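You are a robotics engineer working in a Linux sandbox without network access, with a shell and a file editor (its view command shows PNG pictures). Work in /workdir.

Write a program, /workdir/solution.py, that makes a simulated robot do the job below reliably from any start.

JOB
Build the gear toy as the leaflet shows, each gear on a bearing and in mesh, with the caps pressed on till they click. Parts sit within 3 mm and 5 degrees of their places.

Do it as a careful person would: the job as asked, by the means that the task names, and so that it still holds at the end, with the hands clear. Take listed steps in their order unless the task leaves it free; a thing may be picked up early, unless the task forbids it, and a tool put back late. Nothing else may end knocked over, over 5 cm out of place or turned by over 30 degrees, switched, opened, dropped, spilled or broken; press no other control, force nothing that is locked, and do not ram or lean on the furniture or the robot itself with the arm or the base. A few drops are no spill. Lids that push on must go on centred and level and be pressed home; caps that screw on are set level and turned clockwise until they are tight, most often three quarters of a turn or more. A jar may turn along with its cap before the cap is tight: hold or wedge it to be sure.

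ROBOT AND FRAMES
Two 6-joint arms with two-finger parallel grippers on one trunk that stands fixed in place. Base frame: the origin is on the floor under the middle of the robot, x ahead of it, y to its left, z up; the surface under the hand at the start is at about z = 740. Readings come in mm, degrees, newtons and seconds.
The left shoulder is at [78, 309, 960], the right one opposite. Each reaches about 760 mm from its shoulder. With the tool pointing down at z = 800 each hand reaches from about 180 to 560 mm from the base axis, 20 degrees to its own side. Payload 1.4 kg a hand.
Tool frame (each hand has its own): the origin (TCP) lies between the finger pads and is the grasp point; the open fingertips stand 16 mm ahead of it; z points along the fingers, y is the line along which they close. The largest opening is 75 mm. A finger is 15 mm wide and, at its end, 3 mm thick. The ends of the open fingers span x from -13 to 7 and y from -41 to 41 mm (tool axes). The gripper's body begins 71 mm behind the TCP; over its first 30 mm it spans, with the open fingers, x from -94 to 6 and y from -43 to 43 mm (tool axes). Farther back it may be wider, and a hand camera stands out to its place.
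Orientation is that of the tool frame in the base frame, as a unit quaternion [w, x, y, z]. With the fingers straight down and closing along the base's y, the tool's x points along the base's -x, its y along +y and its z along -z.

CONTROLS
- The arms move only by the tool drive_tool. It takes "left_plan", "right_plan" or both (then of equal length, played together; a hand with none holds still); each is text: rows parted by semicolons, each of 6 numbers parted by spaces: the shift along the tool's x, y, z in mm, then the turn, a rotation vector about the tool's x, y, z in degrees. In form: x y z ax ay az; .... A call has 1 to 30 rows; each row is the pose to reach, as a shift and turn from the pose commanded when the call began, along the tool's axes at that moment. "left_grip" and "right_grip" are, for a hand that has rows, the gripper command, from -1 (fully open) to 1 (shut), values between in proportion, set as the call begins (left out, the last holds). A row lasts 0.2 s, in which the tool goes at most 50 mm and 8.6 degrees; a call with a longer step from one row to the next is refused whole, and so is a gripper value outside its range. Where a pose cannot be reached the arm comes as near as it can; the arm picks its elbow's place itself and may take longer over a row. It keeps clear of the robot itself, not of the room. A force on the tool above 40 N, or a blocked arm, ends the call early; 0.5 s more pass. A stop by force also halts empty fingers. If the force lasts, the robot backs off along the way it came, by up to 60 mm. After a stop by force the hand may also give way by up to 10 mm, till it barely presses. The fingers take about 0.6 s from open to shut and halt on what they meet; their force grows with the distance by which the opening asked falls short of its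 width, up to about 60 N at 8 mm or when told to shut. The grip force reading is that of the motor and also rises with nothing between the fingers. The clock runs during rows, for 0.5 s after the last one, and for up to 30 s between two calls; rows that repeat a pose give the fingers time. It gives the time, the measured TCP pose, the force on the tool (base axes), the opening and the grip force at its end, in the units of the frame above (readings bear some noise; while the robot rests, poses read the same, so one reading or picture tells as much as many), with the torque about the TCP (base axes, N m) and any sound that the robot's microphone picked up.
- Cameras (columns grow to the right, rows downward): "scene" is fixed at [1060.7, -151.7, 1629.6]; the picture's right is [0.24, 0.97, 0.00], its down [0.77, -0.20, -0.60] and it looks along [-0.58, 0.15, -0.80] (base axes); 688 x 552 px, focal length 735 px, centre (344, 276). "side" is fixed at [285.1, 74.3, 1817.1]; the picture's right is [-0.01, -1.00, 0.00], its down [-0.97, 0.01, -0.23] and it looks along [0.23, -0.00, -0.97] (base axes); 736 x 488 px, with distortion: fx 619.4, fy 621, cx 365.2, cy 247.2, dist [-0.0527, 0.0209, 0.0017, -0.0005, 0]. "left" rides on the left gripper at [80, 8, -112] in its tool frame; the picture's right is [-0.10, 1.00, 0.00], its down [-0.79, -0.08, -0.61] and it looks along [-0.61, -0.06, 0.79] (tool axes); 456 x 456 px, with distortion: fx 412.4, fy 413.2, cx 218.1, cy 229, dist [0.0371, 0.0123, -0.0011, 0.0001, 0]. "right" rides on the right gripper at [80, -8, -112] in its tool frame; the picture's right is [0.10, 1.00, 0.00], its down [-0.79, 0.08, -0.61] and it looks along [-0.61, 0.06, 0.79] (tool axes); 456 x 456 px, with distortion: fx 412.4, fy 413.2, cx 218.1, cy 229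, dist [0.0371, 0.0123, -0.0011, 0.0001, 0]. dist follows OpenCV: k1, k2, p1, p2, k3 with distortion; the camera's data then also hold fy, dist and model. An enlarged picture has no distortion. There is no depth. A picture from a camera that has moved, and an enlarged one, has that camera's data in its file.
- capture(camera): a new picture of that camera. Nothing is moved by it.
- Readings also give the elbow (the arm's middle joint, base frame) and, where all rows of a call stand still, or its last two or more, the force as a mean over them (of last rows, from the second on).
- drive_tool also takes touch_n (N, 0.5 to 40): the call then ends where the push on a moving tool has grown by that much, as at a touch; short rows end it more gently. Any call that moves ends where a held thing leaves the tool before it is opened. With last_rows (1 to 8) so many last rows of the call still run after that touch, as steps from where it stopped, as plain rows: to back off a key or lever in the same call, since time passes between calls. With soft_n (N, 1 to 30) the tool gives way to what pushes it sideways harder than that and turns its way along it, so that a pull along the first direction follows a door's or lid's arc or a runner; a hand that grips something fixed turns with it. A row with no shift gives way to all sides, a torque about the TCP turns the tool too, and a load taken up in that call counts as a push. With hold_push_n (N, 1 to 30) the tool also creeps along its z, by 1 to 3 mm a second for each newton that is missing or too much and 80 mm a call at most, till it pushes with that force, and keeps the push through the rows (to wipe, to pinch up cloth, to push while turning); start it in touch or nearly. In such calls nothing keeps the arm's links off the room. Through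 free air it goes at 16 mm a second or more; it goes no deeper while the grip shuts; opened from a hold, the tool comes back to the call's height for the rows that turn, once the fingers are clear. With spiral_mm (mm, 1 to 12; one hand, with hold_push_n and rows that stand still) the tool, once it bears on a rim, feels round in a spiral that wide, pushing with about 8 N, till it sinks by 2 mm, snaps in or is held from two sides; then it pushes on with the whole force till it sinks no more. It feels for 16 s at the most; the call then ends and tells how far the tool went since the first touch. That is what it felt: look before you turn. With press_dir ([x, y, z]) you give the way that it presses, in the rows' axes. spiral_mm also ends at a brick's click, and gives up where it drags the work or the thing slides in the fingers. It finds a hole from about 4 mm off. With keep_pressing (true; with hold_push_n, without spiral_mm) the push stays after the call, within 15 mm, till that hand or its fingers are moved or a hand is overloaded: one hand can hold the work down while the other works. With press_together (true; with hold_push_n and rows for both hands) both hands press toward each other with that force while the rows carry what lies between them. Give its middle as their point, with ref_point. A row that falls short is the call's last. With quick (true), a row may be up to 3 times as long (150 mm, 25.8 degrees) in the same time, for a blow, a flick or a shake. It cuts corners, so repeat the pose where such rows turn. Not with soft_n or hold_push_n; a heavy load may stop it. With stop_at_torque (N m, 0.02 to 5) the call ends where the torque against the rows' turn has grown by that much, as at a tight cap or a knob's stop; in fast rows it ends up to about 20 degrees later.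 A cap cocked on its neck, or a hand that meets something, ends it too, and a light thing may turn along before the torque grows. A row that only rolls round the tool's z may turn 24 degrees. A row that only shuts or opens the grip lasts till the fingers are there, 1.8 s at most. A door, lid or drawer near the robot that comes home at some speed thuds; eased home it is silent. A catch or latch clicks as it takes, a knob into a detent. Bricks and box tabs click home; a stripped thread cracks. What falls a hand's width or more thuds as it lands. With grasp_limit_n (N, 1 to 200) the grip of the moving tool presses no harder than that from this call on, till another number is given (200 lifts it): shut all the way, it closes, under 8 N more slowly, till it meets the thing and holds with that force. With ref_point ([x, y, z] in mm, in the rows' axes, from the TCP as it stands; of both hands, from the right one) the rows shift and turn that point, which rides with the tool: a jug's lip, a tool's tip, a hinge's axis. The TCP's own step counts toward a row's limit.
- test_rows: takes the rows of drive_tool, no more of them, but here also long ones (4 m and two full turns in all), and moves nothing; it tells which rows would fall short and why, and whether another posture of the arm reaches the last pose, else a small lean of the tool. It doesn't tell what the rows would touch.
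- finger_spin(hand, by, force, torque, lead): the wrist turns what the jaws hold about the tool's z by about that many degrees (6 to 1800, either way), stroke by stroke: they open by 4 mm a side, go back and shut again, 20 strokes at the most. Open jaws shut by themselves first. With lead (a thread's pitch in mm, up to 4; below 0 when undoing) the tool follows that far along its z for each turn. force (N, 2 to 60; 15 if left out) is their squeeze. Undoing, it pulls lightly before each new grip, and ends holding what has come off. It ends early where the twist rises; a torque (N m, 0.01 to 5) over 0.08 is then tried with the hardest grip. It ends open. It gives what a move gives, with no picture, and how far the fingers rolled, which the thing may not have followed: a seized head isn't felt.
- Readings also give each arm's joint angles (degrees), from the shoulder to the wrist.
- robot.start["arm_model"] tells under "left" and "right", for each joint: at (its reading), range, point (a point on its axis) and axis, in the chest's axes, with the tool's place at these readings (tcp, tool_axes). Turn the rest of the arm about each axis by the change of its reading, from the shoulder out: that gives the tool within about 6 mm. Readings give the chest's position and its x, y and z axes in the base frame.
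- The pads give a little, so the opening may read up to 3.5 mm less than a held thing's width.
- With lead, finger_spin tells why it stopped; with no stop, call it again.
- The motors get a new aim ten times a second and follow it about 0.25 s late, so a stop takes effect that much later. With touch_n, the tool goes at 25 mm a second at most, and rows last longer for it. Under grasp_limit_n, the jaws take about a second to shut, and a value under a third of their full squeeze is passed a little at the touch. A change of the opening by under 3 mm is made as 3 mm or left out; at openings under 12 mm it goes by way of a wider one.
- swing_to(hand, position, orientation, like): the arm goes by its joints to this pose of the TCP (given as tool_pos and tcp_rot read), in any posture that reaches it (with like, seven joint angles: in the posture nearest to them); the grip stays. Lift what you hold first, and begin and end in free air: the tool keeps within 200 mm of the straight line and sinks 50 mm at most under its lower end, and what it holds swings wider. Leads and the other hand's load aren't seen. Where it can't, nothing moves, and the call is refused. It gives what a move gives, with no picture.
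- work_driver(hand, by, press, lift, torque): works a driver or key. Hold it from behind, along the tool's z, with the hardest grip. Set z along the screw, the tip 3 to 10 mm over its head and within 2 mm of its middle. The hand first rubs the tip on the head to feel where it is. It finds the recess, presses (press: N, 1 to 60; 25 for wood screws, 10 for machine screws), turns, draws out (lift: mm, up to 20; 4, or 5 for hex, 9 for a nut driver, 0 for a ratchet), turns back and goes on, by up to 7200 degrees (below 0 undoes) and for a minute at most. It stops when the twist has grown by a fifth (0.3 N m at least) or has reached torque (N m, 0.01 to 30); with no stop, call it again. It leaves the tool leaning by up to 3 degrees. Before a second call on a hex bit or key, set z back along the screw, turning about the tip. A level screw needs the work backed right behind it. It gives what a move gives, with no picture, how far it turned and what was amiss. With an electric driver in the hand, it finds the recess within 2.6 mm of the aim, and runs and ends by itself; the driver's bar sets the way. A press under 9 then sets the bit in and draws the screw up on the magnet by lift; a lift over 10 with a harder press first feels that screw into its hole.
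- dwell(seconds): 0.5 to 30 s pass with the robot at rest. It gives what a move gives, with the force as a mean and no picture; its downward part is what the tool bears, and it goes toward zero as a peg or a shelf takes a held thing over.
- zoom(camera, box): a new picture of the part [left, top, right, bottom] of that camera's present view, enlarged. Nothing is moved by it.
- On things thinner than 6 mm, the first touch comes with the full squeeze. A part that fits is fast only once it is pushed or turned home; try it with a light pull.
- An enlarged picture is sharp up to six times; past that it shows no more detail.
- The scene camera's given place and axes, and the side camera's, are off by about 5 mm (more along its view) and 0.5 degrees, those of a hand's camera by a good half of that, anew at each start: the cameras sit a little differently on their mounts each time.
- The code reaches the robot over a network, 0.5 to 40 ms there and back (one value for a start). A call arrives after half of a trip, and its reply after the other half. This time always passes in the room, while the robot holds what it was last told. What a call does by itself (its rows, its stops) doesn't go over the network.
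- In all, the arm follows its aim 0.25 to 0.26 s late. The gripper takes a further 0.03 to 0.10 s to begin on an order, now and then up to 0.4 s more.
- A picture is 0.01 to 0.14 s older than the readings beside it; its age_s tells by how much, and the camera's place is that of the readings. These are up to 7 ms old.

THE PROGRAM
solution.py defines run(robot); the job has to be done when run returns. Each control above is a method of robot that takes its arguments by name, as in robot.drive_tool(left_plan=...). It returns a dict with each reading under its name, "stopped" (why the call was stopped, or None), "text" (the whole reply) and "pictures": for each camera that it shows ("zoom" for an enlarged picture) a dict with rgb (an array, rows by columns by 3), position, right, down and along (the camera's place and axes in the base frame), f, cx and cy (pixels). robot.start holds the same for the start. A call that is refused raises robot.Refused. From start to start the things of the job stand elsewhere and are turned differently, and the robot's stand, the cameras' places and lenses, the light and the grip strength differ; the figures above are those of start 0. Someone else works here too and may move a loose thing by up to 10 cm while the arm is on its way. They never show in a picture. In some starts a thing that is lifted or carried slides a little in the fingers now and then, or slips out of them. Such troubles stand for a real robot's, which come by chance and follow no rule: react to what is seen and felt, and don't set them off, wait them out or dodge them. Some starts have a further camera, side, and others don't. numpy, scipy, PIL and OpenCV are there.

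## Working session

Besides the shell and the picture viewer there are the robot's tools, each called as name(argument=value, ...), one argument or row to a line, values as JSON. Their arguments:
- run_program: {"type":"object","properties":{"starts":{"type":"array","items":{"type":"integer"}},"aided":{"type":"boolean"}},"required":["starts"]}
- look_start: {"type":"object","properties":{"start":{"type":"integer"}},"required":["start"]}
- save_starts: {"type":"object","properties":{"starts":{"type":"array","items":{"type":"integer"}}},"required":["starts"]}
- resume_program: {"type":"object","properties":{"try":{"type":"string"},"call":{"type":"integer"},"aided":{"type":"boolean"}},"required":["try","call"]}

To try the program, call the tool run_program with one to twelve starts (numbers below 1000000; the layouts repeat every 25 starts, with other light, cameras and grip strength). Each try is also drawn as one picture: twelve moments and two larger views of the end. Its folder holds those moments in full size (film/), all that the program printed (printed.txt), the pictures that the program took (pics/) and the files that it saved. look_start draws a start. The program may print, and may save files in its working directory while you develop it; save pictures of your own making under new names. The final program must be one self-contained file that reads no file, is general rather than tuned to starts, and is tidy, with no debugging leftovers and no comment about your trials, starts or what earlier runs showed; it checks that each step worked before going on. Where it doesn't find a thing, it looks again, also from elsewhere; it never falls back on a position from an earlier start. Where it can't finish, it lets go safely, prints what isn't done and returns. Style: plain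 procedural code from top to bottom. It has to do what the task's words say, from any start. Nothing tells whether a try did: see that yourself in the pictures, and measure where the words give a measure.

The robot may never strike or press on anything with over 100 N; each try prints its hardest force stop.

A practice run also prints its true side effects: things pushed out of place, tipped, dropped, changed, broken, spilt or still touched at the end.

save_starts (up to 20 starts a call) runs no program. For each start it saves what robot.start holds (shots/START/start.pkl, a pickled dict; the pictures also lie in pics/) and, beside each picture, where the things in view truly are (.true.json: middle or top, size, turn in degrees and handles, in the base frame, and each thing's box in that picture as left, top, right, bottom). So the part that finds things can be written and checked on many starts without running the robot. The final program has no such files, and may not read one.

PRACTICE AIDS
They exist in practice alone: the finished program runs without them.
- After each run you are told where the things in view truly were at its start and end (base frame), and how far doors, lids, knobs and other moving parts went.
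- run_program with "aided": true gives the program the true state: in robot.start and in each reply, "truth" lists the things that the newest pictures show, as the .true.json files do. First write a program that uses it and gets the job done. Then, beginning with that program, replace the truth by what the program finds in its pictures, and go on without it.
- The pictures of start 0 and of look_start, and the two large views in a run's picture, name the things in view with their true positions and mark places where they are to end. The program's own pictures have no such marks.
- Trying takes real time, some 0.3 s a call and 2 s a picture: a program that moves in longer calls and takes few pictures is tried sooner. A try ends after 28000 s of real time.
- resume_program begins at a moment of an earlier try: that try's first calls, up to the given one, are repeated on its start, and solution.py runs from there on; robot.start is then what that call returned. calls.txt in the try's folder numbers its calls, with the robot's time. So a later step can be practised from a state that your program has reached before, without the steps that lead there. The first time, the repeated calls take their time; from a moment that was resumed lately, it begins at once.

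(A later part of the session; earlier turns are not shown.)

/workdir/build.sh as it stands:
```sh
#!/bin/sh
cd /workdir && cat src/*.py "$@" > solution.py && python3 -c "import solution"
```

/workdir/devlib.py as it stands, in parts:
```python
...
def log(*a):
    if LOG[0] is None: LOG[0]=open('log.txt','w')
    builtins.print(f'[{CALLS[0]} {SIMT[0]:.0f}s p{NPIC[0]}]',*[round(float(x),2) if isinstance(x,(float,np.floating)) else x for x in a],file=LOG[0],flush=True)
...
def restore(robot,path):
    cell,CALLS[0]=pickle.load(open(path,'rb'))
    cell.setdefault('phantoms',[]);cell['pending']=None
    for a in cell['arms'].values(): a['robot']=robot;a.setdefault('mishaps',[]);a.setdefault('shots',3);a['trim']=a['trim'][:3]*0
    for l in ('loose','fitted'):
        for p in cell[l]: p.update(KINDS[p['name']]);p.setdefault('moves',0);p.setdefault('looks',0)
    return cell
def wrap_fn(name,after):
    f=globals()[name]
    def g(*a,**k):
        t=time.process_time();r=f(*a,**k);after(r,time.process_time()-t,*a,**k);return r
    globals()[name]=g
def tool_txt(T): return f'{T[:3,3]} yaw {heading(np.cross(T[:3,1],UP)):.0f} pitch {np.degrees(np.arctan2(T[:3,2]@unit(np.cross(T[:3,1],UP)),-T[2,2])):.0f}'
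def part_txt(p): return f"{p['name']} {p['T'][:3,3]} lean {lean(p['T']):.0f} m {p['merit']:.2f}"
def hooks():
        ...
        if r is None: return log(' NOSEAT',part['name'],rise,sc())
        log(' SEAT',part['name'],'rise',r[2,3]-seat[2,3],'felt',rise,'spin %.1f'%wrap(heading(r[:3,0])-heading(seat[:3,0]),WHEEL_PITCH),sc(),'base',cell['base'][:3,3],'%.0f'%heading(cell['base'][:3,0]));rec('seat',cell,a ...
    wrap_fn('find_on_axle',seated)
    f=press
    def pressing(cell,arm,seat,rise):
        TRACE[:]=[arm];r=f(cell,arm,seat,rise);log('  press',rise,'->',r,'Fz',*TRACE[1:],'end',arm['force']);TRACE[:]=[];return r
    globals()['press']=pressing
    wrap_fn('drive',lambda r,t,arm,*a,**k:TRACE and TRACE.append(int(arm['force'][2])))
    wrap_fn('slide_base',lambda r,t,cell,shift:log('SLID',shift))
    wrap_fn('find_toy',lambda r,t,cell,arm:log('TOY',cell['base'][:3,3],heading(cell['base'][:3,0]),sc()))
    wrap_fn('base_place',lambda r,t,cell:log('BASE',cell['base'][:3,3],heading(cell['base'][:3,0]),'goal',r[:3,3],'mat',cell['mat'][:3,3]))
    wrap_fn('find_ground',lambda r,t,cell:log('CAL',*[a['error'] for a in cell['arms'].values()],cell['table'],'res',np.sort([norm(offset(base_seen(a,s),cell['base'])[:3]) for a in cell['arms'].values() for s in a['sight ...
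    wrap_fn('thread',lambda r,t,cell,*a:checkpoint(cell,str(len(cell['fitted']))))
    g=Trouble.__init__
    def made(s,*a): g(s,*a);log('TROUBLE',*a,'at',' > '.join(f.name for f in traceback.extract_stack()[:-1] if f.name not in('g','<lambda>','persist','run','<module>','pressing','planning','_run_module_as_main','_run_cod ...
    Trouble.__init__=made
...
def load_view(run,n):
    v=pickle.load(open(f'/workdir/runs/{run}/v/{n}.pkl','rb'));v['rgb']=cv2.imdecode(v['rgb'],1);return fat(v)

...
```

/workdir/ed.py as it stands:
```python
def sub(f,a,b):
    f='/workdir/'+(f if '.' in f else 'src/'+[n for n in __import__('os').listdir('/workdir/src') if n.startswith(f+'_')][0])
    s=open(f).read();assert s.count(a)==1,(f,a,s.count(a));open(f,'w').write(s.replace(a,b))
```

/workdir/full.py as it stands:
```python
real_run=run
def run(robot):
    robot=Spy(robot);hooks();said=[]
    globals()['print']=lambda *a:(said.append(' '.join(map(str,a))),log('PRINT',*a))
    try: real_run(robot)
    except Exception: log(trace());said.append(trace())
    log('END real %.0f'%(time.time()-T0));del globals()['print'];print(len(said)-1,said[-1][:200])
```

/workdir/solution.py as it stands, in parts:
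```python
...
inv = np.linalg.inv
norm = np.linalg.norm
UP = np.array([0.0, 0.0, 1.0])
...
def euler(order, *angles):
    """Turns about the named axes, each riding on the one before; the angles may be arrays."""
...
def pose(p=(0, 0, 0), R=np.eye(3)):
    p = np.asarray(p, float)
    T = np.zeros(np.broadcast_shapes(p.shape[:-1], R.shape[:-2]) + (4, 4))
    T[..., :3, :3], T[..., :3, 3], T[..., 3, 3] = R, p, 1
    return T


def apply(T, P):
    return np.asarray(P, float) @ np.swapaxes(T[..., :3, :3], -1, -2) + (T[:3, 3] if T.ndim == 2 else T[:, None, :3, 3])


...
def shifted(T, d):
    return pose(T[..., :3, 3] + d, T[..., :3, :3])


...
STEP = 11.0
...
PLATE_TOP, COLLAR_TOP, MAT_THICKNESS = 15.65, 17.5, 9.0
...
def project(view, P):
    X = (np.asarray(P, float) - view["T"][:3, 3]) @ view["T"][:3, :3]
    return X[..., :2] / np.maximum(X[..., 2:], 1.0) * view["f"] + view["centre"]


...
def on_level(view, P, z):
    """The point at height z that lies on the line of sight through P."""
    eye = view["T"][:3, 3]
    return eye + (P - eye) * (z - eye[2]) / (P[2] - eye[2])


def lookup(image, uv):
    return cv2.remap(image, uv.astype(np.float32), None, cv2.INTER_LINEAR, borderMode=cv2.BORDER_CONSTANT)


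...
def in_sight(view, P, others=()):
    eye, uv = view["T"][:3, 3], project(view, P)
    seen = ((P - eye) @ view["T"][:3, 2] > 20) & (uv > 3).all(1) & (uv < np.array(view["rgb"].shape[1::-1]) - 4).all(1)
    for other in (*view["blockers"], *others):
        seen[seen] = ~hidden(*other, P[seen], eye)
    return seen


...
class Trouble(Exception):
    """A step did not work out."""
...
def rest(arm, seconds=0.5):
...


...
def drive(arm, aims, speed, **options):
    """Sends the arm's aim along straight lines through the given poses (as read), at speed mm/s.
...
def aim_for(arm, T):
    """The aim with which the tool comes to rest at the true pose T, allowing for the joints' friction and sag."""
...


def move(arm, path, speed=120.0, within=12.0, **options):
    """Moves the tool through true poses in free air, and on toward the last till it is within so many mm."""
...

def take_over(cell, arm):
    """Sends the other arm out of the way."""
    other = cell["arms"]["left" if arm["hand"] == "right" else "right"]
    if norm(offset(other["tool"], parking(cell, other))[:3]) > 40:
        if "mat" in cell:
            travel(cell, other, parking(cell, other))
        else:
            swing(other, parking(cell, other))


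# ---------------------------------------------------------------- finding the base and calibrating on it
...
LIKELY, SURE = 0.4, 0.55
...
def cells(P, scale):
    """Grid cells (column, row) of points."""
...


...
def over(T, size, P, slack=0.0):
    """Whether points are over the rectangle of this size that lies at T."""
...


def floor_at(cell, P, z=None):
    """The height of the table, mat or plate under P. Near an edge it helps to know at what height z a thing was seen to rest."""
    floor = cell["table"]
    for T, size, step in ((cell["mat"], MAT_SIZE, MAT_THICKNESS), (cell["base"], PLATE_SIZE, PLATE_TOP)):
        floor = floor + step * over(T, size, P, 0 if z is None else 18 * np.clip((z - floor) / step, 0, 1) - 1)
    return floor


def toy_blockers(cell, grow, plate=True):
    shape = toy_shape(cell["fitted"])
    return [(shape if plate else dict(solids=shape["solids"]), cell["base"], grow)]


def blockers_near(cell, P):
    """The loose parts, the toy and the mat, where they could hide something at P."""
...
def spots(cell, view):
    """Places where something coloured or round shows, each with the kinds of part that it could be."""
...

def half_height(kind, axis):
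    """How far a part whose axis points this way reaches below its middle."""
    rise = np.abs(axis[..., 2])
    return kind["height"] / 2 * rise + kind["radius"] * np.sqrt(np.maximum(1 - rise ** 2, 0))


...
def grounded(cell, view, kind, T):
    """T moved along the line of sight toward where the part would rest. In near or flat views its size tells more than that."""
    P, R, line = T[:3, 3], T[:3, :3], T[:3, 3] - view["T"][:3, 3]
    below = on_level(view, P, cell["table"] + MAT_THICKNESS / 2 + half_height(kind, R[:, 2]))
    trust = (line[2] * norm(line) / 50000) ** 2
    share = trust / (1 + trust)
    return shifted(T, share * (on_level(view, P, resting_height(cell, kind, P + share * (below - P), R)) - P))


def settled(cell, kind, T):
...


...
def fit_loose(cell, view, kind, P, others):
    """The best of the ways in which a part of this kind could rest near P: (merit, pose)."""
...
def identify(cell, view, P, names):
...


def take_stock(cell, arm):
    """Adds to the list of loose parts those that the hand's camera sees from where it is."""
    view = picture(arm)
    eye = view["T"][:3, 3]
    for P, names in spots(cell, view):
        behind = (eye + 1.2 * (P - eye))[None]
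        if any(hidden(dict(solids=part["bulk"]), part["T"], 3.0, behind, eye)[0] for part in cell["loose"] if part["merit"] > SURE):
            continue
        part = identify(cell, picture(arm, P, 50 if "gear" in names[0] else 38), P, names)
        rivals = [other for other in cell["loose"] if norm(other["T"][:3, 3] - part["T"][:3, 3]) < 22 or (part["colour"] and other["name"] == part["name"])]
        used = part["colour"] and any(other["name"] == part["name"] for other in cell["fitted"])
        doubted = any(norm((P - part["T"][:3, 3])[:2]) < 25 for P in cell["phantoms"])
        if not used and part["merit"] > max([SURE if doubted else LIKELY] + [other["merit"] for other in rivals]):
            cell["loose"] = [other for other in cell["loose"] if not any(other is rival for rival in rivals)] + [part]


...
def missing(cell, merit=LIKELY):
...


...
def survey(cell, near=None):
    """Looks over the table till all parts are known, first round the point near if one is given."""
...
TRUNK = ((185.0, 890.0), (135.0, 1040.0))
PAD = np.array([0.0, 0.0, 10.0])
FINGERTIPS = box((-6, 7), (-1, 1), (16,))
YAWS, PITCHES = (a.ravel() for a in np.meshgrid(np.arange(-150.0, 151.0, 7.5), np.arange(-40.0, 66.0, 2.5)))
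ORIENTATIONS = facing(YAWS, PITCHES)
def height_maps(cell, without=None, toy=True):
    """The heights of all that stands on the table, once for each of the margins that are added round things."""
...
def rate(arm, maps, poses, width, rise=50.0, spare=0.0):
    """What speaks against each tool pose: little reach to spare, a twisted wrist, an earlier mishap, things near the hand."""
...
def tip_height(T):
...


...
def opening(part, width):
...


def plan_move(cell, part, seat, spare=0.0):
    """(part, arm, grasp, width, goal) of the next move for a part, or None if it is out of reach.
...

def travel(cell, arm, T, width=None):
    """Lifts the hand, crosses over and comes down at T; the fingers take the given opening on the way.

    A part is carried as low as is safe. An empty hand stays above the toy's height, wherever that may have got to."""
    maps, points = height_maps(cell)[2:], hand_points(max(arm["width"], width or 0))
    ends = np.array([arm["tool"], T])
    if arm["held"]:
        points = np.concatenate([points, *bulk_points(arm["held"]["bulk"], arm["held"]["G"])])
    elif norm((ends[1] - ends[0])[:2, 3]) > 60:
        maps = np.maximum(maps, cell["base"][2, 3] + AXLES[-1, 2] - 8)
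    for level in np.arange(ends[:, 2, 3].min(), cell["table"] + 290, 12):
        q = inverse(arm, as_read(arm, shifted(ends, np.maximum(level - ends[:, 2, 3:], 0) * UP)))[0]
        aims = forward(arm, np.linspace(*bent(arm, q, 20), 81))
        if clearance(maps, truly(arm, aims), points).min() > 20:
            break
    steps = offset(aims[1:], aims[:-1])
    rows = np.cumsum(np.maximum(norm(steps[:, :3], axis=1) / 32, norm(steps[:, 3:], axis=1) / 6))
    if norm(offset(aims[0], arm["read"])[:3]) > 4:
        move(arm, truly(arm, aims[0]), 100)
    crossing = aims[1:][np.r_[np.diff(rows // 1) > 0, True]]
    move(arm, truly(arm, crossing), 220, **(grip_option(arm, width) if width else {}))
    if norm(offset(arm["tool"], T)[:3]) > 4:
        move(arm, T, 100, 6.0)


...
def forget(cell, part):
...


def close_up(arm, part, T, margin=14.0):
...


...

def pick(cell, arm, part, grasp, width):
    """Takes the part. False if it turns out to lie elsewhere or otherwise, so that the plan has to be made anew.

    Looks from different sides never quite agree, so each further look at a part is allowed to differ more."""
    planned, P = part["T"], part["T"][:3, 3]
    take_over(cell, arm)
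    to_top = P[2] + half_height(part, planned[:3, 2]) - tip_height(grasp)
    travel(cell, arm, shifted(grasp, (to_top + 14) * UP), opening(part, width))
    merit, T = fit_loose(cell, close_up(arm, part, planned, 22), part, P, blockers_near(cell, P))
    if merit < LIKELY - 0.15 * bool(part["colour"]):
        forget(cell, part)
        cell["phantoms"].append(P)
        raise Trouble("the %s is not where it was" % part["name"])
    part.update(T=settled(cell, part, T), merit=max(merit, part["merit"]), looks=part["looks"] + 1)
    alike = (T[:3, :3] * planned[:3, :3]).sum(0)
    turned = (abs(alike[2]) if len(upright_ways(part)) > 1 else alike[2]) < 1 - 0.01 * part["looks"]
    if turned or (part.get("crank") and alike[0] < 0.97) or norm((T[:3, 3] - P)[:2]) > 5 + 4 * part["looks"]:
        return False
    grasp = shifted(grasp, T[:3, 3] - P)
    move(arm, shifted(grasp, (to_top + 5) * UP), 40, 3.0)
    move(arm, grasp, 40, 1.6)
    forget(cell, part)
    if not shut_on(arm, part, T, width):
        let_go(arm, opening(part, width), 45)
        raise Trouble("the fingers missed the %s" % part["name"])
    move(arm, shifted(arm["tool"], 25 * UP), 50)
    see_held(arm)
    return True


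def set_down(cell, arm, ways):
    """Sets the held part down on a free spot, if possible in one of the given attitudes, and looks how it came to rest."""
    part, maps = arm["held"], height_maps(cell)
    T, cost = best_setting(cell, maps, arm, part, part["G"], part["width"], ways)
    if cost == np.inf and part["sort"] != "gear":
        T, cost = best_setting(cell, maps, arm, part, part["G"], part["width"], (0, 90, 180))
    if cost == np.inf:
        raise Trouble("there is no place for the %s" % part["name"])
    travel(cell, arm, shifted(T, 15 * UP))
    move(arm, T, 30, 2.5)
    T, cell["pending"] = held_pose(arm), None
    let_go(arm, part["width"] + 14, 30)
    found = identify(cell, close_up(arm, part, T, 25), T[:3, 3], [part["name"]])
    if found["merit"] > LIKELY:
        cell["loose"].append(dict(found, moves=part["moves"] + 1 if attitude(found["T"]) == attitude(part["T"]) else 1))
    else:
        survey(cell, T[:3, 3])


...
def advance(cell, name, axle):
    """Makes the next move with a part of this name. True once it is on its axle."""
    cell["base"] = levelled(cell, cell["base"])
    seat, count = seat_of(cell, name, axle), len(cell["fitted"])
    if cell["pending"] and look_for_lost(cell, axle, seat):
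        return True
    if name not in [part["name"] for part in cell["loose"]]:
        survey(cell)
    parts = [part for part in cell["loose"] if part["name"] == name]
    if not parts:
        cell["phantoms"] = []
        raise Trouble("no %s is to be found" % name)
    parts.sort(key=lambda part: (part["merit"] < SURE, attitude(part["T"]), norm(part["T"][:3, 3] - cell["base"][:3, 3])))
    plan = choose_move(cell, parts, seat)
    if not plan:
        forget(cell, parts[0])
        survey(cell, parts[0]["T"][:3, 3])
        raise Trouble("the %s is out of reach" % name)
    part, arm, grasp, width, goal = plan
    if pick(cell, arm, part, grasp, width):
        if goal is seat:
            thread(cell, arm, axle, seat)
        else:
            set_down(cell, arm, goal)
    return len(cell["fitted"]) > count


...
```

View /workdir/m2.png

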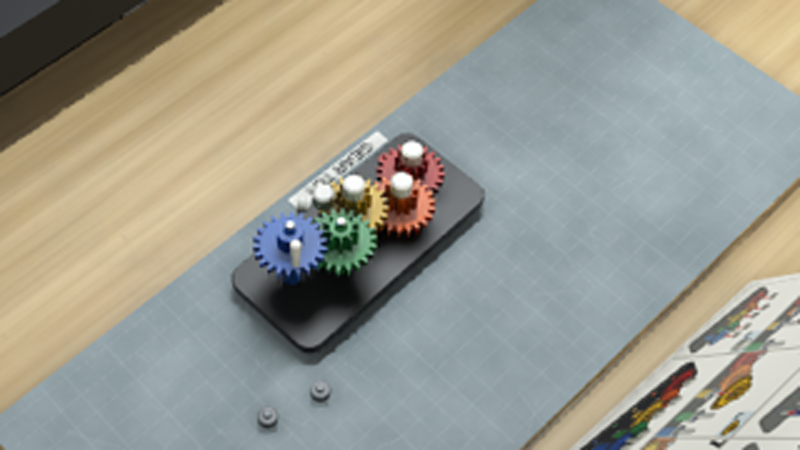

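View /workdir/m1.png

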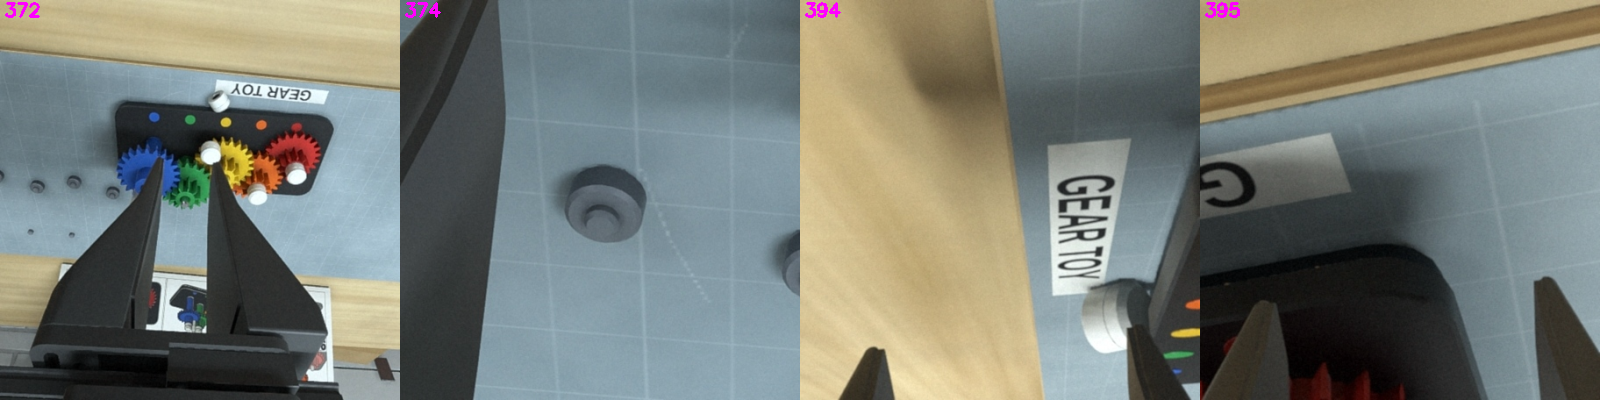

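```bash
cd /workdir && cp -r src src_039plus && python3 - <<'EOF'
from ed import sub
# shelves
sub('g','''    """The height of the table, mat or plate under P. Near an edge it helps to know at what height z a thing was seen to rest."""''',
'''    """The height of the table, mat or plate under P. The height z at which a thing was seen to rest decides near an edge,
    and whether it lies on a fitted gear."""''')
sub('g','''        floor = floor + step * over(T, size, P, 0 if z is None else 18 * np.clip((z - floor) / step, 0, 1) - 1)
    return floor
''','''        floor = floor + step * over(T, size, P, 0 if z is None else 18 * np.clip((z - floor) / step, 0, 1) - 1)
    for wheel in wheel_tops(cell) if z is not None else ():
        if abs(z - wheel[2]) < STEP / 2 and norm((P - wheel)[:2]) < 36:
            floor = wheel[2]
    return floor
''')
sub('g','''def floor_at(''','''def wheel_tops(cell):
    return np.array([apply(cell["base"] @ part["seat"], (0, 0, -5)) for part in cell["fitted"] if part["sort"] == "gear"]).reshape(-1, 3)


def floor_at(''')
sub('g','''    below = on_level(view, P, cell["table"] + MAT_THICKNESS / 2 + half_height(kind, R[:, 2]))
''','''    half = half_height(kind, R[:, 2])
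    floor = floor_at(cell, P, P[2] - half)
    below = on_level(view, P, half + (floor if floor in wheel_tops(cell)[:, 2] else cell["table"] + MAT_THICKNESS / 2))
''')
sub('g','''def half_height(''','''def spots_on_gears(cell, view):
    """The palest places on the fitted gears, where a cap may have fallen."""
    P = (wheel_tops(cell)[:, None] + euler("Z", np.arange(0, 360, 24)) @ (23, 0, 8)).reshape(-1, 3)
    if "cap" not in missing(cell) or not in_sight(view, P).any():
        return []
    P = P[in_sight(view, P, toy_blockers(cell, 4.0))]
    paleness = lookup(cv2.blur(view["rgb"], (7, 7)), project(view, np.r_[P, P[:0], [UP]])[None])[0, :-1].min(1)
    return [(P[k], ["cap"]) for k in np.argsort(paleness)[::-1][:2]]


def half_height(''')
sub('g','for P, names in spots(cell, view):','for P, names in spots(cell, view) + spots_on_gears(cell, view):')
# rake
sub('i','''def pick(cell, arm, part, grasp, width):''','''def come_over(cell, arm, part, T, width):
    """Brings the hand to T, just over the part, and looks at the part from there. Returns its pose as seen."""
    P = part["T"][:3, 3]
    take_over(cell, arm)
    travel(cell, arm, T, width)
    merit, seen = fit_loose(cell, close_up(arm, part, part["T"], 22), part, P, blockers_near(cell, P))
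    if merit < LIKELY - 0.15 * bool(part["colour"]):
        forget(cell, part)
        cell["phantoms"].append(P)
        raise Trouble("the %s is not where it was" % part["name"])
    part.update(T=settled(cell, part, seen), merit=max(merit, part["merit"]), looks=part["looks"] + 1)
    return seen


def pick(cell, arm, part, grasp, width):''')
sub('i','''    take_over(cell, arm)
    to_top = P[2] + half_height(part, planned[:3, 2]) - tip_height(grasp)
    travel(cell, arm, shifted(grasp, (to_top + 14) * UP), opening(part, width))
    merit, T = fit_loose(cell, close_up(arm, part, planned, 22), part, P, blockers_near(cell, P))
    if merit < LIKELY - 0.15 * bool(part["colour"]):
        forget(cell, part)
        cell["phantoms"].append(P)
        raise Trouble("the %s is not where it was" % part["name"])
    part.update(T=settled(cell, part, T), merit=max(merit, part["merit"]), looks=part["looks"] + 1)
''','''    to_top = P[2] + half_height(part, planned[:3, 2]) - tip_height(grasp)
    T = come_over(cell, arm, part, shifted(grasp, (to_top + 14) * UP), opening(part, width))
''')
sub('i','''def set_down(cell, arm, ways):''','''def rake(cell, part):
    """Lays the fingertips on a part that they cannot get round, and draws it toward more room."""
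    stroke = plan_stroke(cell, part)
    if stroke:
        arm, T, shift = stroke
        P = part["T"][:3, 3]
        T = shifted(T, come_over(cell, arm, part, shifted(T, 16 * UP), RAKE_WIDTH)[:3, 3] - P)
        if norm((part["T"][:3, 3] - P)[:2]) < 12:
            move(arm, shifted(T, 4 * UP), 40, 1.6)
            down = aim_for(arm, shifted(T, -4 * UP))
            drive(arm, [down, shifted(down, shift)], 25)
            move(arm, shifted(arm["tool"], 30 * UP), 70)
    forget(cell, part)


def set_down(cell, arm, ways):''')
sub('h','''def travel(cell, arm, T, width=None):''','''def plan_stroke(cell, part):
    """(arm, tool pose on top of the part, shift) with which to draw a part out of a tight place, or None."""
    maps, P, half = height_maps(cell, part), part["T"][:3, 3], half_height(part, part["T"][:3, 2])
    crowd = cv2.GaussianBlur(np.float32(maps[0] > P[2] - half + 3), (0, 0), part["radius"])
    shifts = euler("Z", np.arange(0, 360, 22.5)) @ (32, 0, 0)
    col, row = np.moveaxis(cells(P + np.multiply.outer((0.3, 0.6, 1.0), shifts), 1), -1, 0)
    lowest_tip = np.outer(np.clip(PITCHES / 10, -1, 1), (6.5, 0, 0)) + (0.5, 0, 16)
    poses = pose(P + half * UP - np.einsum("nij,nj->ni", ORIENTATIONS, lowest_tip), ORIENTATIONS)
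    for shift in shifts[np.argsort(crowd[row, col].sum(0) + shifts[:, 0] / 300)[:5]]:
        for arm in sorted(cell["arms"].values(), key=lambda arm: norm(P - arm["foot"])):
            cost = sum(rate(arm, maps, shifted(poses, share * shift), RAKE_WIDTH, 30, -2.0) for share in (0, 0.5, 1))
            if cost.min() < np.inf:
                return arm, poses[cost.argmin()], shift
    return None


def travel(cell, arm, T, width=None):''')
sub('h','''PAD = np.array''','''RAKE_WIDTH = 5.0
PAD = np.array''')
sub('l','''        forget(cell, parts[0])
        survey(cell, parts[0]["T"][:3, 3])
        raise Trouble("the %s is out of reach" % name)''','''        rake(cell, parts[0])
        raise Trouble("the fingers cannot get at the %s" % name)''')
sub('devlib.py',"    wrap_fn('slide_base',","    wrap_fn('plan_stroke',lambda r,t,cell,part:log('PLAN STROKE',part_txt(part),r and (r[0]['hand'],tool_txt(r[1]),r[2]),f'cpu {t:.1f}'))\n    wrap_fn('slide_base',")
EOF
./build.sh devlib.py full.py
cat > t_rk.py <<'EOF'
from solution import *
cell=restore(None,'runs/043_start3/cp_reach.pkl');print([part_txt(p) for p in cell['loose']])
t=time.time();r=plan_stroke(cell,cell['loose'][0]);print(r[0]['hand'],tool_txt(r[1]),r[2],time.time()-t)
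for n in [372]+list(range(446,495)):
    v=load_view('043_start3',n)
    if v['f']>500: continue
    for P,names in spots_on_gears(cell,v):
        k=3;uv=project(v,P);x0,y0=np.clip(uv-50,0,356).astype(int)
        z=dict(v,rgb=cv2.resize(v['rgb'][y0:y0+100,x0:x0+100],None,fx=k,fy=k,interpolation=cv2.INTER_CUBIC),f=v['f']*k,centre=(v['centre']+.5-(x0,y0))*k-.5,fields={});z.pop('coarse',None)
        p=identify(cell,z,P,names);print(n,apply(inv(cell['base']),P),part_txt(p),apply(inv(cell['base']),p['T'][:3,3]))
        if p['merit']>.3: best=p
c=dict(cell,loose=cell['loose']+[best]);r=plan_move(c,best,None,0.) or plan_move(c,best,None,-2.);print(r and (r[1]['hand'],tool_txt(r[2]),r[3],r[4]))
r=plan_stroke(c,best);print(r and (r[0]['hand'],tool_txt(r[1]),r[2]))
EOF
OMP_NUM_THREADS=1 python3 t_rk.py
```

```text
['cap [407.8  -2.1 759.1] lean 91 m 0.58']
right [408.   -0.3 785.6] yaw 82 pitch 18 [-32.   0.   0.] 0.2299668788909912
372 [ 13.2 -29.1  57.5] cap [434.2  -7.  806.6] lean 0 m 0.67 [ 14.  -31.7  56.6]
372 [ 19.7 -22.1  57.5] cap [434.2  -7.  806.6] lean 0 m 0.67 [ 14.  -31.7  56.6]
446 [ 13.2 -29.1  57.5] cap [436.2  -8.5 806.7] lean 1 m 0.67 [ 15.4 -29.7  56.6]
446 [ 19.7 -22.1  57.5] cap [436.3  -8.5 806.7] lean 1 m 0.68 [ 15.4 -29.7  56.6]
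450 [ 13.2 -29.1  57.5] cap [454.1 -15.6 772.9] lean 1 m 0.36 [ 22.9 -12.   22.9]
450 [ 19.7 -22.1  57.5] cap [454.2 -15.7 773. ] lean 2 m 0.37 [ 23.  -11.9  23. ]
453 [ 13.2 -29.1  57.5] cap [434.8  -9.6 806.8] lean 1 m 0.57 [ 16.5 -31.2  56.7]
453 [ 19.7 -22.1  57.5] cap [434.8  -9.6 806.8] lean 1 m 0.57 [ 16.5 -31.2  56.7]
455 [-93.9 -12.2  35.5] cap [446.1  97.8 772.8] lean 0 m 0.00 [-90.7 -17.9  22.7]
455 [-91.1 -21.4  35.5] cap [444.3  98.6 772.8] lean 0 m 0.00 [-91.5 -19.7  22.7]
460 [-52.3  25.9  46.5] cap [482.2  63.7 784.6] lean 0 m 0.00 [-55.9  17.5  34.5]
460 [-87.8   5.4  35.5] cap [488.1 109.4 773.1] lean 3 m 0.00 [-101.5   24.2   23.1]
461 [ 13.2 -29.1  57.5] cap [434.7 -12.8 806.6] lean 0 m 0.70 [ 19.8 -31.3  56.6]
461 [ 19.7 -22.1  57.5] cap [434.7 -12.8 806.6] lean 1 m 0.68 [ 19.8 -31.3  56.6]
467 [  4.4 -32.8  57.5] cap [433.8  -3.9 806.9] lean 178 m 0.36 [ 10.8 -32.   56.8]
467 [26.5 31.4 68.5] cap [525.4 -48.5 757.2] lean 1 m 0.00 [57.1 58.7  7.1]
468 [45.2 31.1 68.5] cap [538.3  -2.3 757.1] lean 0 m 0.00 [11.1 72.5  7. ]
468 [ 65.8 -32.7  79.5] cap [464.2 -32.  773.1] lean 2 m 0.00 [39.5 -2.2 23. ]
473 [-44.5  31.4  46.5] cap [513.8  35.2 772.8] lean 0 m 0.00 [-26.8  48.6  22.7]
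473 [-52.3  25.9  46.5] cap [497.2  55.6 772.8] lean 1 m 0.00 [-47.5  32.4  22.7]
474 [93.  -3.5 79.5] cap [464.4 -82.6 829. ] lean 3 m 0.06 [90.1 -2.9 78.9]
474 [ 93.8 -13.1  79.5] cap [459.8 -86.5 828.6] lean 180 m 0.00 [93.9 -7.6 78.5]
478 [-93.9 -12.2  35.5] cap [436.   94.4 784.7] lean 1 m 0.00 [-87.4 -28.1  34.6]
478 [-91.1 -21.4  35.5] cap [470.7  65.7 772.8] lean 0 m 0.00 [-58.    6.1  22.7]
('left', '[425.6  -6.  817.5] yaw 15 pitch 60', 18.0, (90,))
('right', '[430.8  -5.6 831.4] yaw 30 pitch 35', array([-32.,   0.,   0.]))
```

```bash
cd /workdir; ls; wc -l src/*.py; cat build.sh
```

```text
__pycache__
b2.pkl
build.sh
bundle.py
bundle2.py
cal.pkl
devlib.py
dr.sh
ed.py
exp1.py
exp2.py
exp3.py
exp4.py
exp5.py
exp6.py
full.py
id.pkl
kin.py
lg.sh
m1.png
m2.png
mont.py
pics
recs.py
runs
sag.pkl
shapes.py
shots
show.py
slips.py
solution.py
sp.pkl
src
src_039plus
start0
t1.py
t10.py
t11.py
t12.py
t13.py
t14.py
t15.py
t16.py
t17.py
t18.py
t19.py
t2.py
t20.py
t21.py
t22.py
t23.py
t24.py
t25.py
t26.py
t27.py
t28.py
t29.py
t3.py
t30.py
t31.py
t32.py
t33.py
t34.py
t35.py
t36.py
t37.py
t38.py
t4.py
t5.py
t6.py
t7.py
t8.py
t9.py
t_ax.py
t_cov.py
t_id.py
t_neg.py
t_plan.py
t_rk.py
t_sag.py
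t_sag2.py
t_slide.py
t_whole.py
tr.sh
vis.py
w0.txt
w1.txt
x_drag.py
x_drop.py
x_lag.py
x_noslide.py
x_set.py
   85 src/a_math.py
   76 src/b_arm.py
  159 src/c_shapes.py
  188 src/d_vision.py
  156 src/e_motion.py
  135 src/f_calibrate.py
  288 src/g_survey.py
  267 src/h_plan.py
  127 src/i_handle.py
  207 src/j_thread.py
   83 src/k_base.py
   94 src/l_job.py
 1865 total
#!/bin/sh
cd /workdir && cat src/*.py "$@" > solution.py && python3 -c "import solution"
```

```bash
cd /workdir; cat src/a_math.py src/b_arm.py src/c_shapes.py
```

```text
"""Builds the gear toy: spacers, bearings, gears and caps go onto the five axles in the leaflet's order."""
import cv2
import numpy as np
from scipy.ndimage import distance_transform_edt
from scipy.optimize import least_squares
from scipy.spatial import ConvexHull
from scipy.spatial.transform import Rotation

cv2.setNumThreads(1)
inv = np.linalg.inv
norm = np.linalg.norm
UP = np.array([0.0, 0.0, 1.0])
HANDS = ("right", "left")


# ---------------------------------------------------------------- poses (4 x 4, mm and degrees)

def turn(vector):
    return Rotation.from_rotvec(np.radians(np.asarray(vector, float))).as_matrix()


def turn_of(R):
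    return np.degrees(Rotation.from_matrix(R).as_rotvec())


def euler(order, *angles):
    """Turns about the named axes, each riding on the one before; the angles may be arrays."""
    R = np.eye(3)
    for name, angle in zip(order, angles):
        K, a = np.cross(np.eye(3), np.eye(3)["XYZ".index(name)]), np.radians(angle)[..., None, None]
        R = R @ (np.eye(3) + np.sin(a) * K + (1 - np.cos(a)) * (K @ K))
    return R


def pose(p=(0, 0, 0), R=np.eye(3)):
    p = np.asarray(p, float)
    T = np.zeros(np.broadcast_shapes(p.shape[:-1], R.shape[:-2]) + (4, 4))
    T[..., :3, :3], T[..., :3, 3], T[..., 3, 3] = R, p, 1
    return T


def apply(T, P):
    return np.asarray(P, float) @ np.swapaxes(T[..., :3, :3], -1, -2) + (T[:3, 3] if T.ndim == 2 else T[:, None, :3, 3])


def unit(v):
    return v / np.maximum(norm(v, axis=-1, keepdims=True), 1e-9)


def wrap(angle, period=360.0):
    return (angle + period / 2) % period - period / 2


def nudged(T, x):
    """T shifted by x[:3] and turned about its origin by x[3:], both along the base's axes."""
    return pose(T[:3, 3] + x[:3], turn(x[3:]) @ T[:3, :3])


def shifted(T, d):
    return pose(T[..., :3, 3] + d, T[..., :3, :3])


def offset(T, T0):
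    return np.concatenate([T[..., :3, 3] - T0[..., :3, 3], turn_of(T[..., :3, :3] @ np.swapaxes(T0[..., :3, :3], -1, -2))], -1)


def turn_between(a, b):
    """The least rotation that takes the unit vector a to b."""
    axis = np.cross(a, b)
    return turn(unit(axis) * np.degrees(np.arctan2(norm(axis), a @ b)))


def heading(v):
    return np.degrees(np.arctan2(v[..., 1], v[..., 0]))


def lean(T):
    return np.degrees(np.arccos(np.clip(T[..., 2, 2], -1, 1)))


def facing(yaw, pitch, roll=0.0):
    """Tool orientation: straight down at pitch 0; a positive pitch swings the fingers out toward the heading yaw."""
    return euler("ZYZ", yaw, 180.0 - np.asarray(pitch), roll)


# ---------------------------------------------------------------- the arms' geometry

LINK_TO_TOOL = np.array([[0.0, 0, 1], [0, 1, 0], [-1, 0, 0]])
USED_JOINTS = [0, 1, 3, 4, 5, 6]
SAG = np.array([(0, 0.4, 0, 0, 0, 0), (0, 0.22, 0.3, 0, 0, 0), (0, 0, 0, 1.0, 0, 0)])


def arm_from_model(start, hand):
    """Link lengths and limits, with the joints counted as: swing, three bends (downward), side bend, roll."""
    model, chest = start["arm_model"][hand], np.array(start["chest position"], float)
    at, span, point, axis = (np.array(model[k], float)[USED_JOINTS] for k in ("at", "range", "point", "axis"))
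    point += chest
    tool = pose(model["tcp"] + chest, Rotation.from_matrix(np.array(model["tool_axes"]).T).as_matrix())
    wrist = point[4] + axis[4] * ((point[5] - point[4]) @ axis[4])
    arm = dict(hand=hand, foot=np.r_[point[0, :2], point[1, 2]], shoulder=norm(point[1, :2] - point[0, :2]),
               links=norm(np.diff([point[1], point[2], point[3], wrist], axis=0), axis=1),
               tip=(tool[:3, 3] - wrist) @ tool[:3, :3], limits=np.tile([-360.0, 360.0], (6, 1)))
    q = inverse(arm, tool)[0]
    side = euler("ZY", q[0], q[1:4].sum())
    arm["sign"] = np.sign((axis * [UP, side[:, 1], side[:, 1], side[:, 1], side[:, 2], tool[:3, 2]]).sum(1))
    arm["zero"] = q - arm["sign"] * at
    arm["limits"] = np.sort(span * arm["sign"][:, None] + arm["zero"][:, None], axis=1)
    return arm


def forward(arm, q):
    bends = np.radians(np.cumsum(q[..., 1:4], -1))
    out, swing = arm["shoulder"] + np.cos(bends) @ arm["links"], np.radians(q[..., 0])
    wrist = arm["foot"] + np.stack([out * np.cos(swing), out * np.sin(swing), -np.sin(bends) @ arm["links"]], -1)
    R = euler("Z", q[..., 0]) @ euler("YZX", q[..., 1:4].sum(-1), q[..., 4], q[..., 5]) @ LINK_TO_TOOL
    return pose(wrist + R @ arm["tip"], R)


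def inverse(arm, T):
    """Joint angles for tool poses, and the margin (mm of reach or degrees of a joint) that they leave."""
    wrist = T[..., :3, 3] - T[..., :3, :3] @ arm["tip"] - arm["foot"]
    swing = heading(wrist)
    M = euler("Z", -swing) @ T[..., :3, :3] @ LINK_TO_TOOL.T
    last = np.arctan2(-M[..., 2, 0], M[..., 0, 0])
    a, b, c = arm["links"]
    out, down = norm(wrist[..., :2], axis=-1) - arm["shoulder"] - c * np.cos(last), -wrist[..., 2] - c * np.sin(last)
    span = np.hypot(out, down)
    elbow = np.arccos(np.clip((span ** 2 - a * a - b * b) / (2 * a * b), -1, 1))
    first = np.arctan2(down, out) - np.arctan2(b * np.sin(elbow), a + b * np.cos(elbow))
    q = np.stack([swing, *np.degrees([first, elbow, last - first - elbow, np.arcsin(np.clip(M[..., 1, 0], -1, 1)),
                                      np.arctan2(-M[..., 1, 2], M[..., 1, 1])])], -1)
    return q, np.minimum(a + b - span, np.minimum(q - arm["limits"][:, 0], arm["limits"][:, 1] - q).min(-1))


def bent(arm, q, elbow):
    """The joint angles q brought inside their ranges, with the elbow bent by at least so many degrees."""
    q = q + np.maximum(elbow - q[..., 2:3], 0) * (0, -0.5, 1, -0.5, 0, 0)
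    return np.clip(q, arm["limits"][:, 0] + 1, arm["limits"][:, 1] - 1)


def joint_errors(arm, q):
    """How far the joints are off their readings q: each has an offset and gives under the links' weight."""
    return arm["error"][:6] + (np.cos(np.radians(np.cumsum(q[..., 1:4], -1))) - (0.5, 0.9, 0)) @ SAG


def truly(arm, T):
    """Where the tool really is when the motors read T."""
    q = inverse(arm, T)[0]
    return shifted(forward(arm, q + joint_errors(arm, q)), arm["error"][6:])


def as_read(arm, T):
    """What the motors read when the tool really is at T."""
    q = inverse(arm, shifted(T, -arm["error"][6:]))[0]
    return forward(arm, q - joint_errors(arm, q - joint_errors(arm, q)))


def reach_margin(arm, T):
    return np.minimum(inverse(arm, shifted(T, -arm["error"][6:]))[1], inverse(arm, as_read(arm, T))[1])


# ---------------------------------------------------------------- the shapes of the toy and of the hand
# A shape lists its edges as rings (x, y, radius, z, weight), tubes (x, y, radius, z0, z1, weight) and
# lines (from, to, weight), and what blocks the view as solids (x, y, radius, z0, z1) and convex hulls.

COLOURS = ("red", "orange", "yellow", "green", "blue")
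STEP = 11.0
AXLES = np.array([((i - 2) * 35.5, 10.25 if i % 2 else -10.25, 54.0 + STEP * i) for i in range(5)])
PLATE_TOP, COLLAR_TOP, MAT_THICKNESS = 15.65, 17.5, 9.0
PLATE = np.array([(sx * 96.3 + 13.7 * np.cos(a), sy * 36.3 + 13.7 * np.sin(a))
                  for k, (sx, sy) in enumerate([(1, 1), (-1, 1), (-1, -1), (1, -1)])
                  for a in np.radians(90 * k + np.linspace(0, 90, 4))])
PLATE_SIZE, MAT_SIZE = np.ptp(PLATE, axis=0), np.array([300.0, 740.0])
WHEEL_PITCH, PINION_PITCH = 360 / 22, 360 / 10
HANDLE = (19.3, 0.0, 24.6)


def hull(points):
    return np.unique(ConvexHull(points).equations.round(5), axis=0)


def base_shape():
    shape = dict(rings=[], tubes=[], lines=[], solids=[])
    for x, y, top in AXLES:
        shape["rings"] += [(x, -40.0, 5.04, PLATE_TOP + 0.1, 1.5), (x, y, 2.73, top, 1.5), (x, y, 3.97, top - 1.94, 1),
                           (x, y, 7.9, COLLAR_TOP, 0.5)]
        shape["tubes"] += [(x, y, 3.97, COLLAR_TOP, top - 1.94, 1)]
        shape["solids"] += [(x, y, 3.97, PLATE_TOP, top - 1.94), (x, y, 2.73, PLATE_TOP, top), (x, -40.0, 5.04, 0, PLATE_TOP)]
    levels = ((PLATE - 0.94 * np.sign(PLATE), PLATE_TOP, 0.4), (PLATE, PLATE_TOP - 0.94, 0.4), (PLATE, 7.0, 1))
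    shape["lines"] = [((*p, z), (*q, z), weight) for outline, z, weight in levels for p, q in zip(outline, np.roll(outline, 1, 0))]
    shape["hulls"] = [hull([(*p, z) for outline, z, _ in levels for p in outline])]
    return shape


def spacer_shape(height):
    h = height / 2
    rings = [(0, 0, r, side * (h - drop), weight) for side in (-1, 1)
             for r, drop, weight in ((8, 0.45, 1.2), (7.6, 0, 0.8), (5, 0, 1), (4.1, 0.9, 0.4))]
    return dict(rings=rings, tubes=[(0, 0, 8, 0.45 - h, h - 0.45, 2)], solids=[(0, 0, 8, 0.8 - h, h - 0.8)])


def bearing_shape():
    rings = [(0, 0, r, side * z, weight) for side in (-1, 1)
             for r, z, weight in ((11, 3.0, 1), (8.83, 3.47, 1), (5.94, 3.09, 1), (4.04, 3.49, 0.7))]
    return dict(rings=rings, tubes=[(0, 0, 11, -3.0, 3.0, 1.5)], solids=[(0, 0, 11, -3.0, 3.0)])


def cap_shape():
    return dict(rings=[(0, 0, 9, -6.7, 1), (0, 0, 9, 5, 1), (0, 0, 7, 7, 1), (0, 0, 4.1, -6.8, 1.5)],
                tubes=[(0, 0, 9, -6.7, 5, 1.5)], solids=[(0, 0, 9, -6.7, 5), (0, 0, 7, 0, 7)])


def teeth(count, profile, low, high):
    """Edges of a ring of teeth; the profile gives (radius, half width) from the root to the tip."""
    lines = []
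    for R in euler("Z", np.arange(count) * 360 / count):
        for side in (-1, 1):
            flank = [R @ (r, side * w, high) for r, w in profile]
            lines += [(p, q, 1) for p, q in zip(flank, flank[1:])]
        lines.append((R @ (profile[-1][0], 0, low), R @ (profile[-1][0], 0, high), 0.5))
    return lines


def wheel_shape():
    return dict(rings=[(0, 0, 24.15, -5, 1), (0, 0, 4.24, 12.08, 2)], solids=[(0, 0, 25.5, -13, -5.1), (0, 0, 9, -13, 12)],
                lines=teeth(22, [(24.15, 2.09), (27.1, 1.59), (29.5, 0.56)], -12.24, -5))


def gear_shape(crank):
    shape = wheel_shape()
    if crank:
        x, y, top = HANDLE
        shape["rings"] += [(0, 0, 10.36, 12.5, 1), (0, 0, 10.36, -5, 0.5), (x, y, 4.44, top - 1.5, 1), (x, y, 2.96, top, 1),
                           (x, y, 3.47, -5, 1)]
        shape["tubes"] = [(0, 0, 10.36, -5, 12.5, 1), (x, y, 4.44, top - 13, top - 1.5, 1), (x, y, 3.47, -5, 7, 1)]
        shape["solids"] += [(0, 0, 10.36, -13, 12), (x, y, 3.47, -5, top), (x, y, 4.44, top - 13, top - 1.5)]
    else:
        shape["lines"] += teeth(10, [(9, 0.47), (12.16, 0.49), (14.6, 0.25)], -5, 12.78)
        shape["rings"] += [(0, 0, 9, 13, 1)]
        shape["solids"] += [(0, 0, 12, -13, 9)]
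    return shape


def make_kinds():
    """For each kind of part: its size, the width that the fingers take it by and how far down they may reach."""
    kinds = {"bearing": dict(sort="bearing", colour=None, radius=11.0, height=7.0, grip=22.0, depth=7.5, shape=bearing_shape()),
             "cap": dict(sort="cap", colour=None, radius=9.0, height=14.0, grip=18.0, depth=10.5, shape=cap_shape())}
    for i, colour in enumerate(COLOURS):
        kinds[colour + " gear"] = dict(sort="gear", colour=colour, radius=29.5, height=26.0, grip=20.7 if i == 4 else 29.2,
                                       depth=15.0, shape=gear_shape(i == 4), crank=i == 4)
        if i:
            kinds[colour + " spacer"] = dict(sort="spacer", colour=colour, radius=7.9, height=STEP * i, grip=15.8, depth=17.0,
                                             shape=spacer_shape(STEP * i))
    for name, kind in kinds.items():
        kind.update(name=name, bulk=[(0, 0, kind["radius"], -kind["height"] / 2, kind["height"] / 2)])
        if kind["sort"] == "gear":
            kind["bulk"] = [(0, 0, 29.5, -13, -5), (0, 0, kind["grip"] / 2, -5, 13)] + [(*HANDLE[:2], 4.5, -5, HANDLE[2])] * kind["crank"]
    return kinds


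def bulk_points(solids, T):
    """For each of the solids, points round its two ends."""
    ring = euler("Z", np.arange(0, 360, 22.5))[:, :, 0]
    return [apply(T, np.concatenate([r * ring + (x, y, z) for z in ends])) for x, y, r, *ends in solids]


def toy_shape(fitted):
    """The base with the parts that are on it. Of the gears, which may turn, only the hubs' edges count."""
    shape = {key: list(items) for key, items in BASE_SHAPE.items()}
    for part in fitted:
        own = dict(part["shape"], lines=[])
        if part["sort"] == "gear":
            own = dict(solids=part["bulk"], rings=[ring for ring in own["rings"] if ring[0] == 0 and ring[3] > 0])
        for key, items in own.items():
            for x, y, r, *rest in items:
                heights = 1 if key == "rings" else 2
                shape[key].append((*apply(part["seat"], (x, y, 0))[:2], r, *np.add(rest[:heights], part["seat"][2, 3]), *rest[heights:]))
    return shape


def finger_outline(width):
    """The edges of the fingers as the hand's camera sees them, in the tool frame."""
    edges = [((6.2, 3.47, 11.6), (6.2, 7.6, -11.4), 1), ((6.2, 7.6, -11.4), (6.2, 21.8, -45.3), 1),
             ((6.2, 0, 15.7), (6.2, 2.74, 15.7), 4), ((4.2, 0, 15.7), (-6.8, 0.07, 15.7), 1),
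             ((-6.8, 0.07, 15.7), (-20.8, 0.25, -0.3), 1), ((-20.8, 0.25, -0.3), (-40.8, 1.56, -25.3), 1)]
    return dict(lines=[(*(np.add([p, q], (0, width / 2, 0)) * (1, side, 1)), weight) for p, q, weight in edges for side in (-1, 1)])


def finger_pieces(width):
    levels = [(-6, 3.2, 16), (-29, 7.6, -11), (-47, 16, -31), (-66, 22, -46), (-95, 24.5, -53)]
    slices = [np.array([(x, width / 2 + y, z) for x in (front, 7) for y in (0, thick)]) for front, thick, z in levels]
    return [np.r_[a, b] * (1, side, 1) for a, b in zip(slices, slices[1:]) for side in (-1, 1)]


def box(xs, ys, zs):
    return np.array([(x, y, z) for z in zs for x in xs for y in ys], float)


def hand_shape(width):
    pieces = finger_pieces(width) + [box((-95, 7), (-65, 65), (-53, -90))]
    return dict(hulls=[hull(piece) for piece in pieces])


def hand_points(width):
    """Points all over the fingers, the gripper's body and its camera, in the tool frame."""
    pieces = [(piece, (4, 1, 5)) for piece in finger_pieces(width)[:2]] + [(piece, (6, 2, 3)) for piece in finger_pieces(width)[2:]]
    pieces += [(box((-95, 7), (-45, 45), (-56, -88)), (9, 8, 2)), (box((7, 72), (-20, 20), (-116, -128)), (6, 4, 2)),
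               (box((72, 100), (-22, 22), (-106, -135)), (4, 5, 3))]
    points = []
    for corners, counts in pieces:
        u, v, w = (np.linspace([1, 0], [0, 1], max(n, 2)) for n in counts)
        points.append(np.einsum("ka,ib,jc,abcd->kijd", w, u, v, corners.reshape(2, 2, 2, 3)).reshape(-1, 3))
    return np.unique(np.concatenate(points).round(1), axis=0)


BASE_SHAPE, WHEEL_SHAPE = base_shape(), wheel_shape()
MAT_SHAPE = dict(hulls=[hull(box(*np.outer(MAT_SIZE, (-0.5, 0.5)), (-MAT_THICKNESS, 0)))])
KINDS = make_kinds()
```

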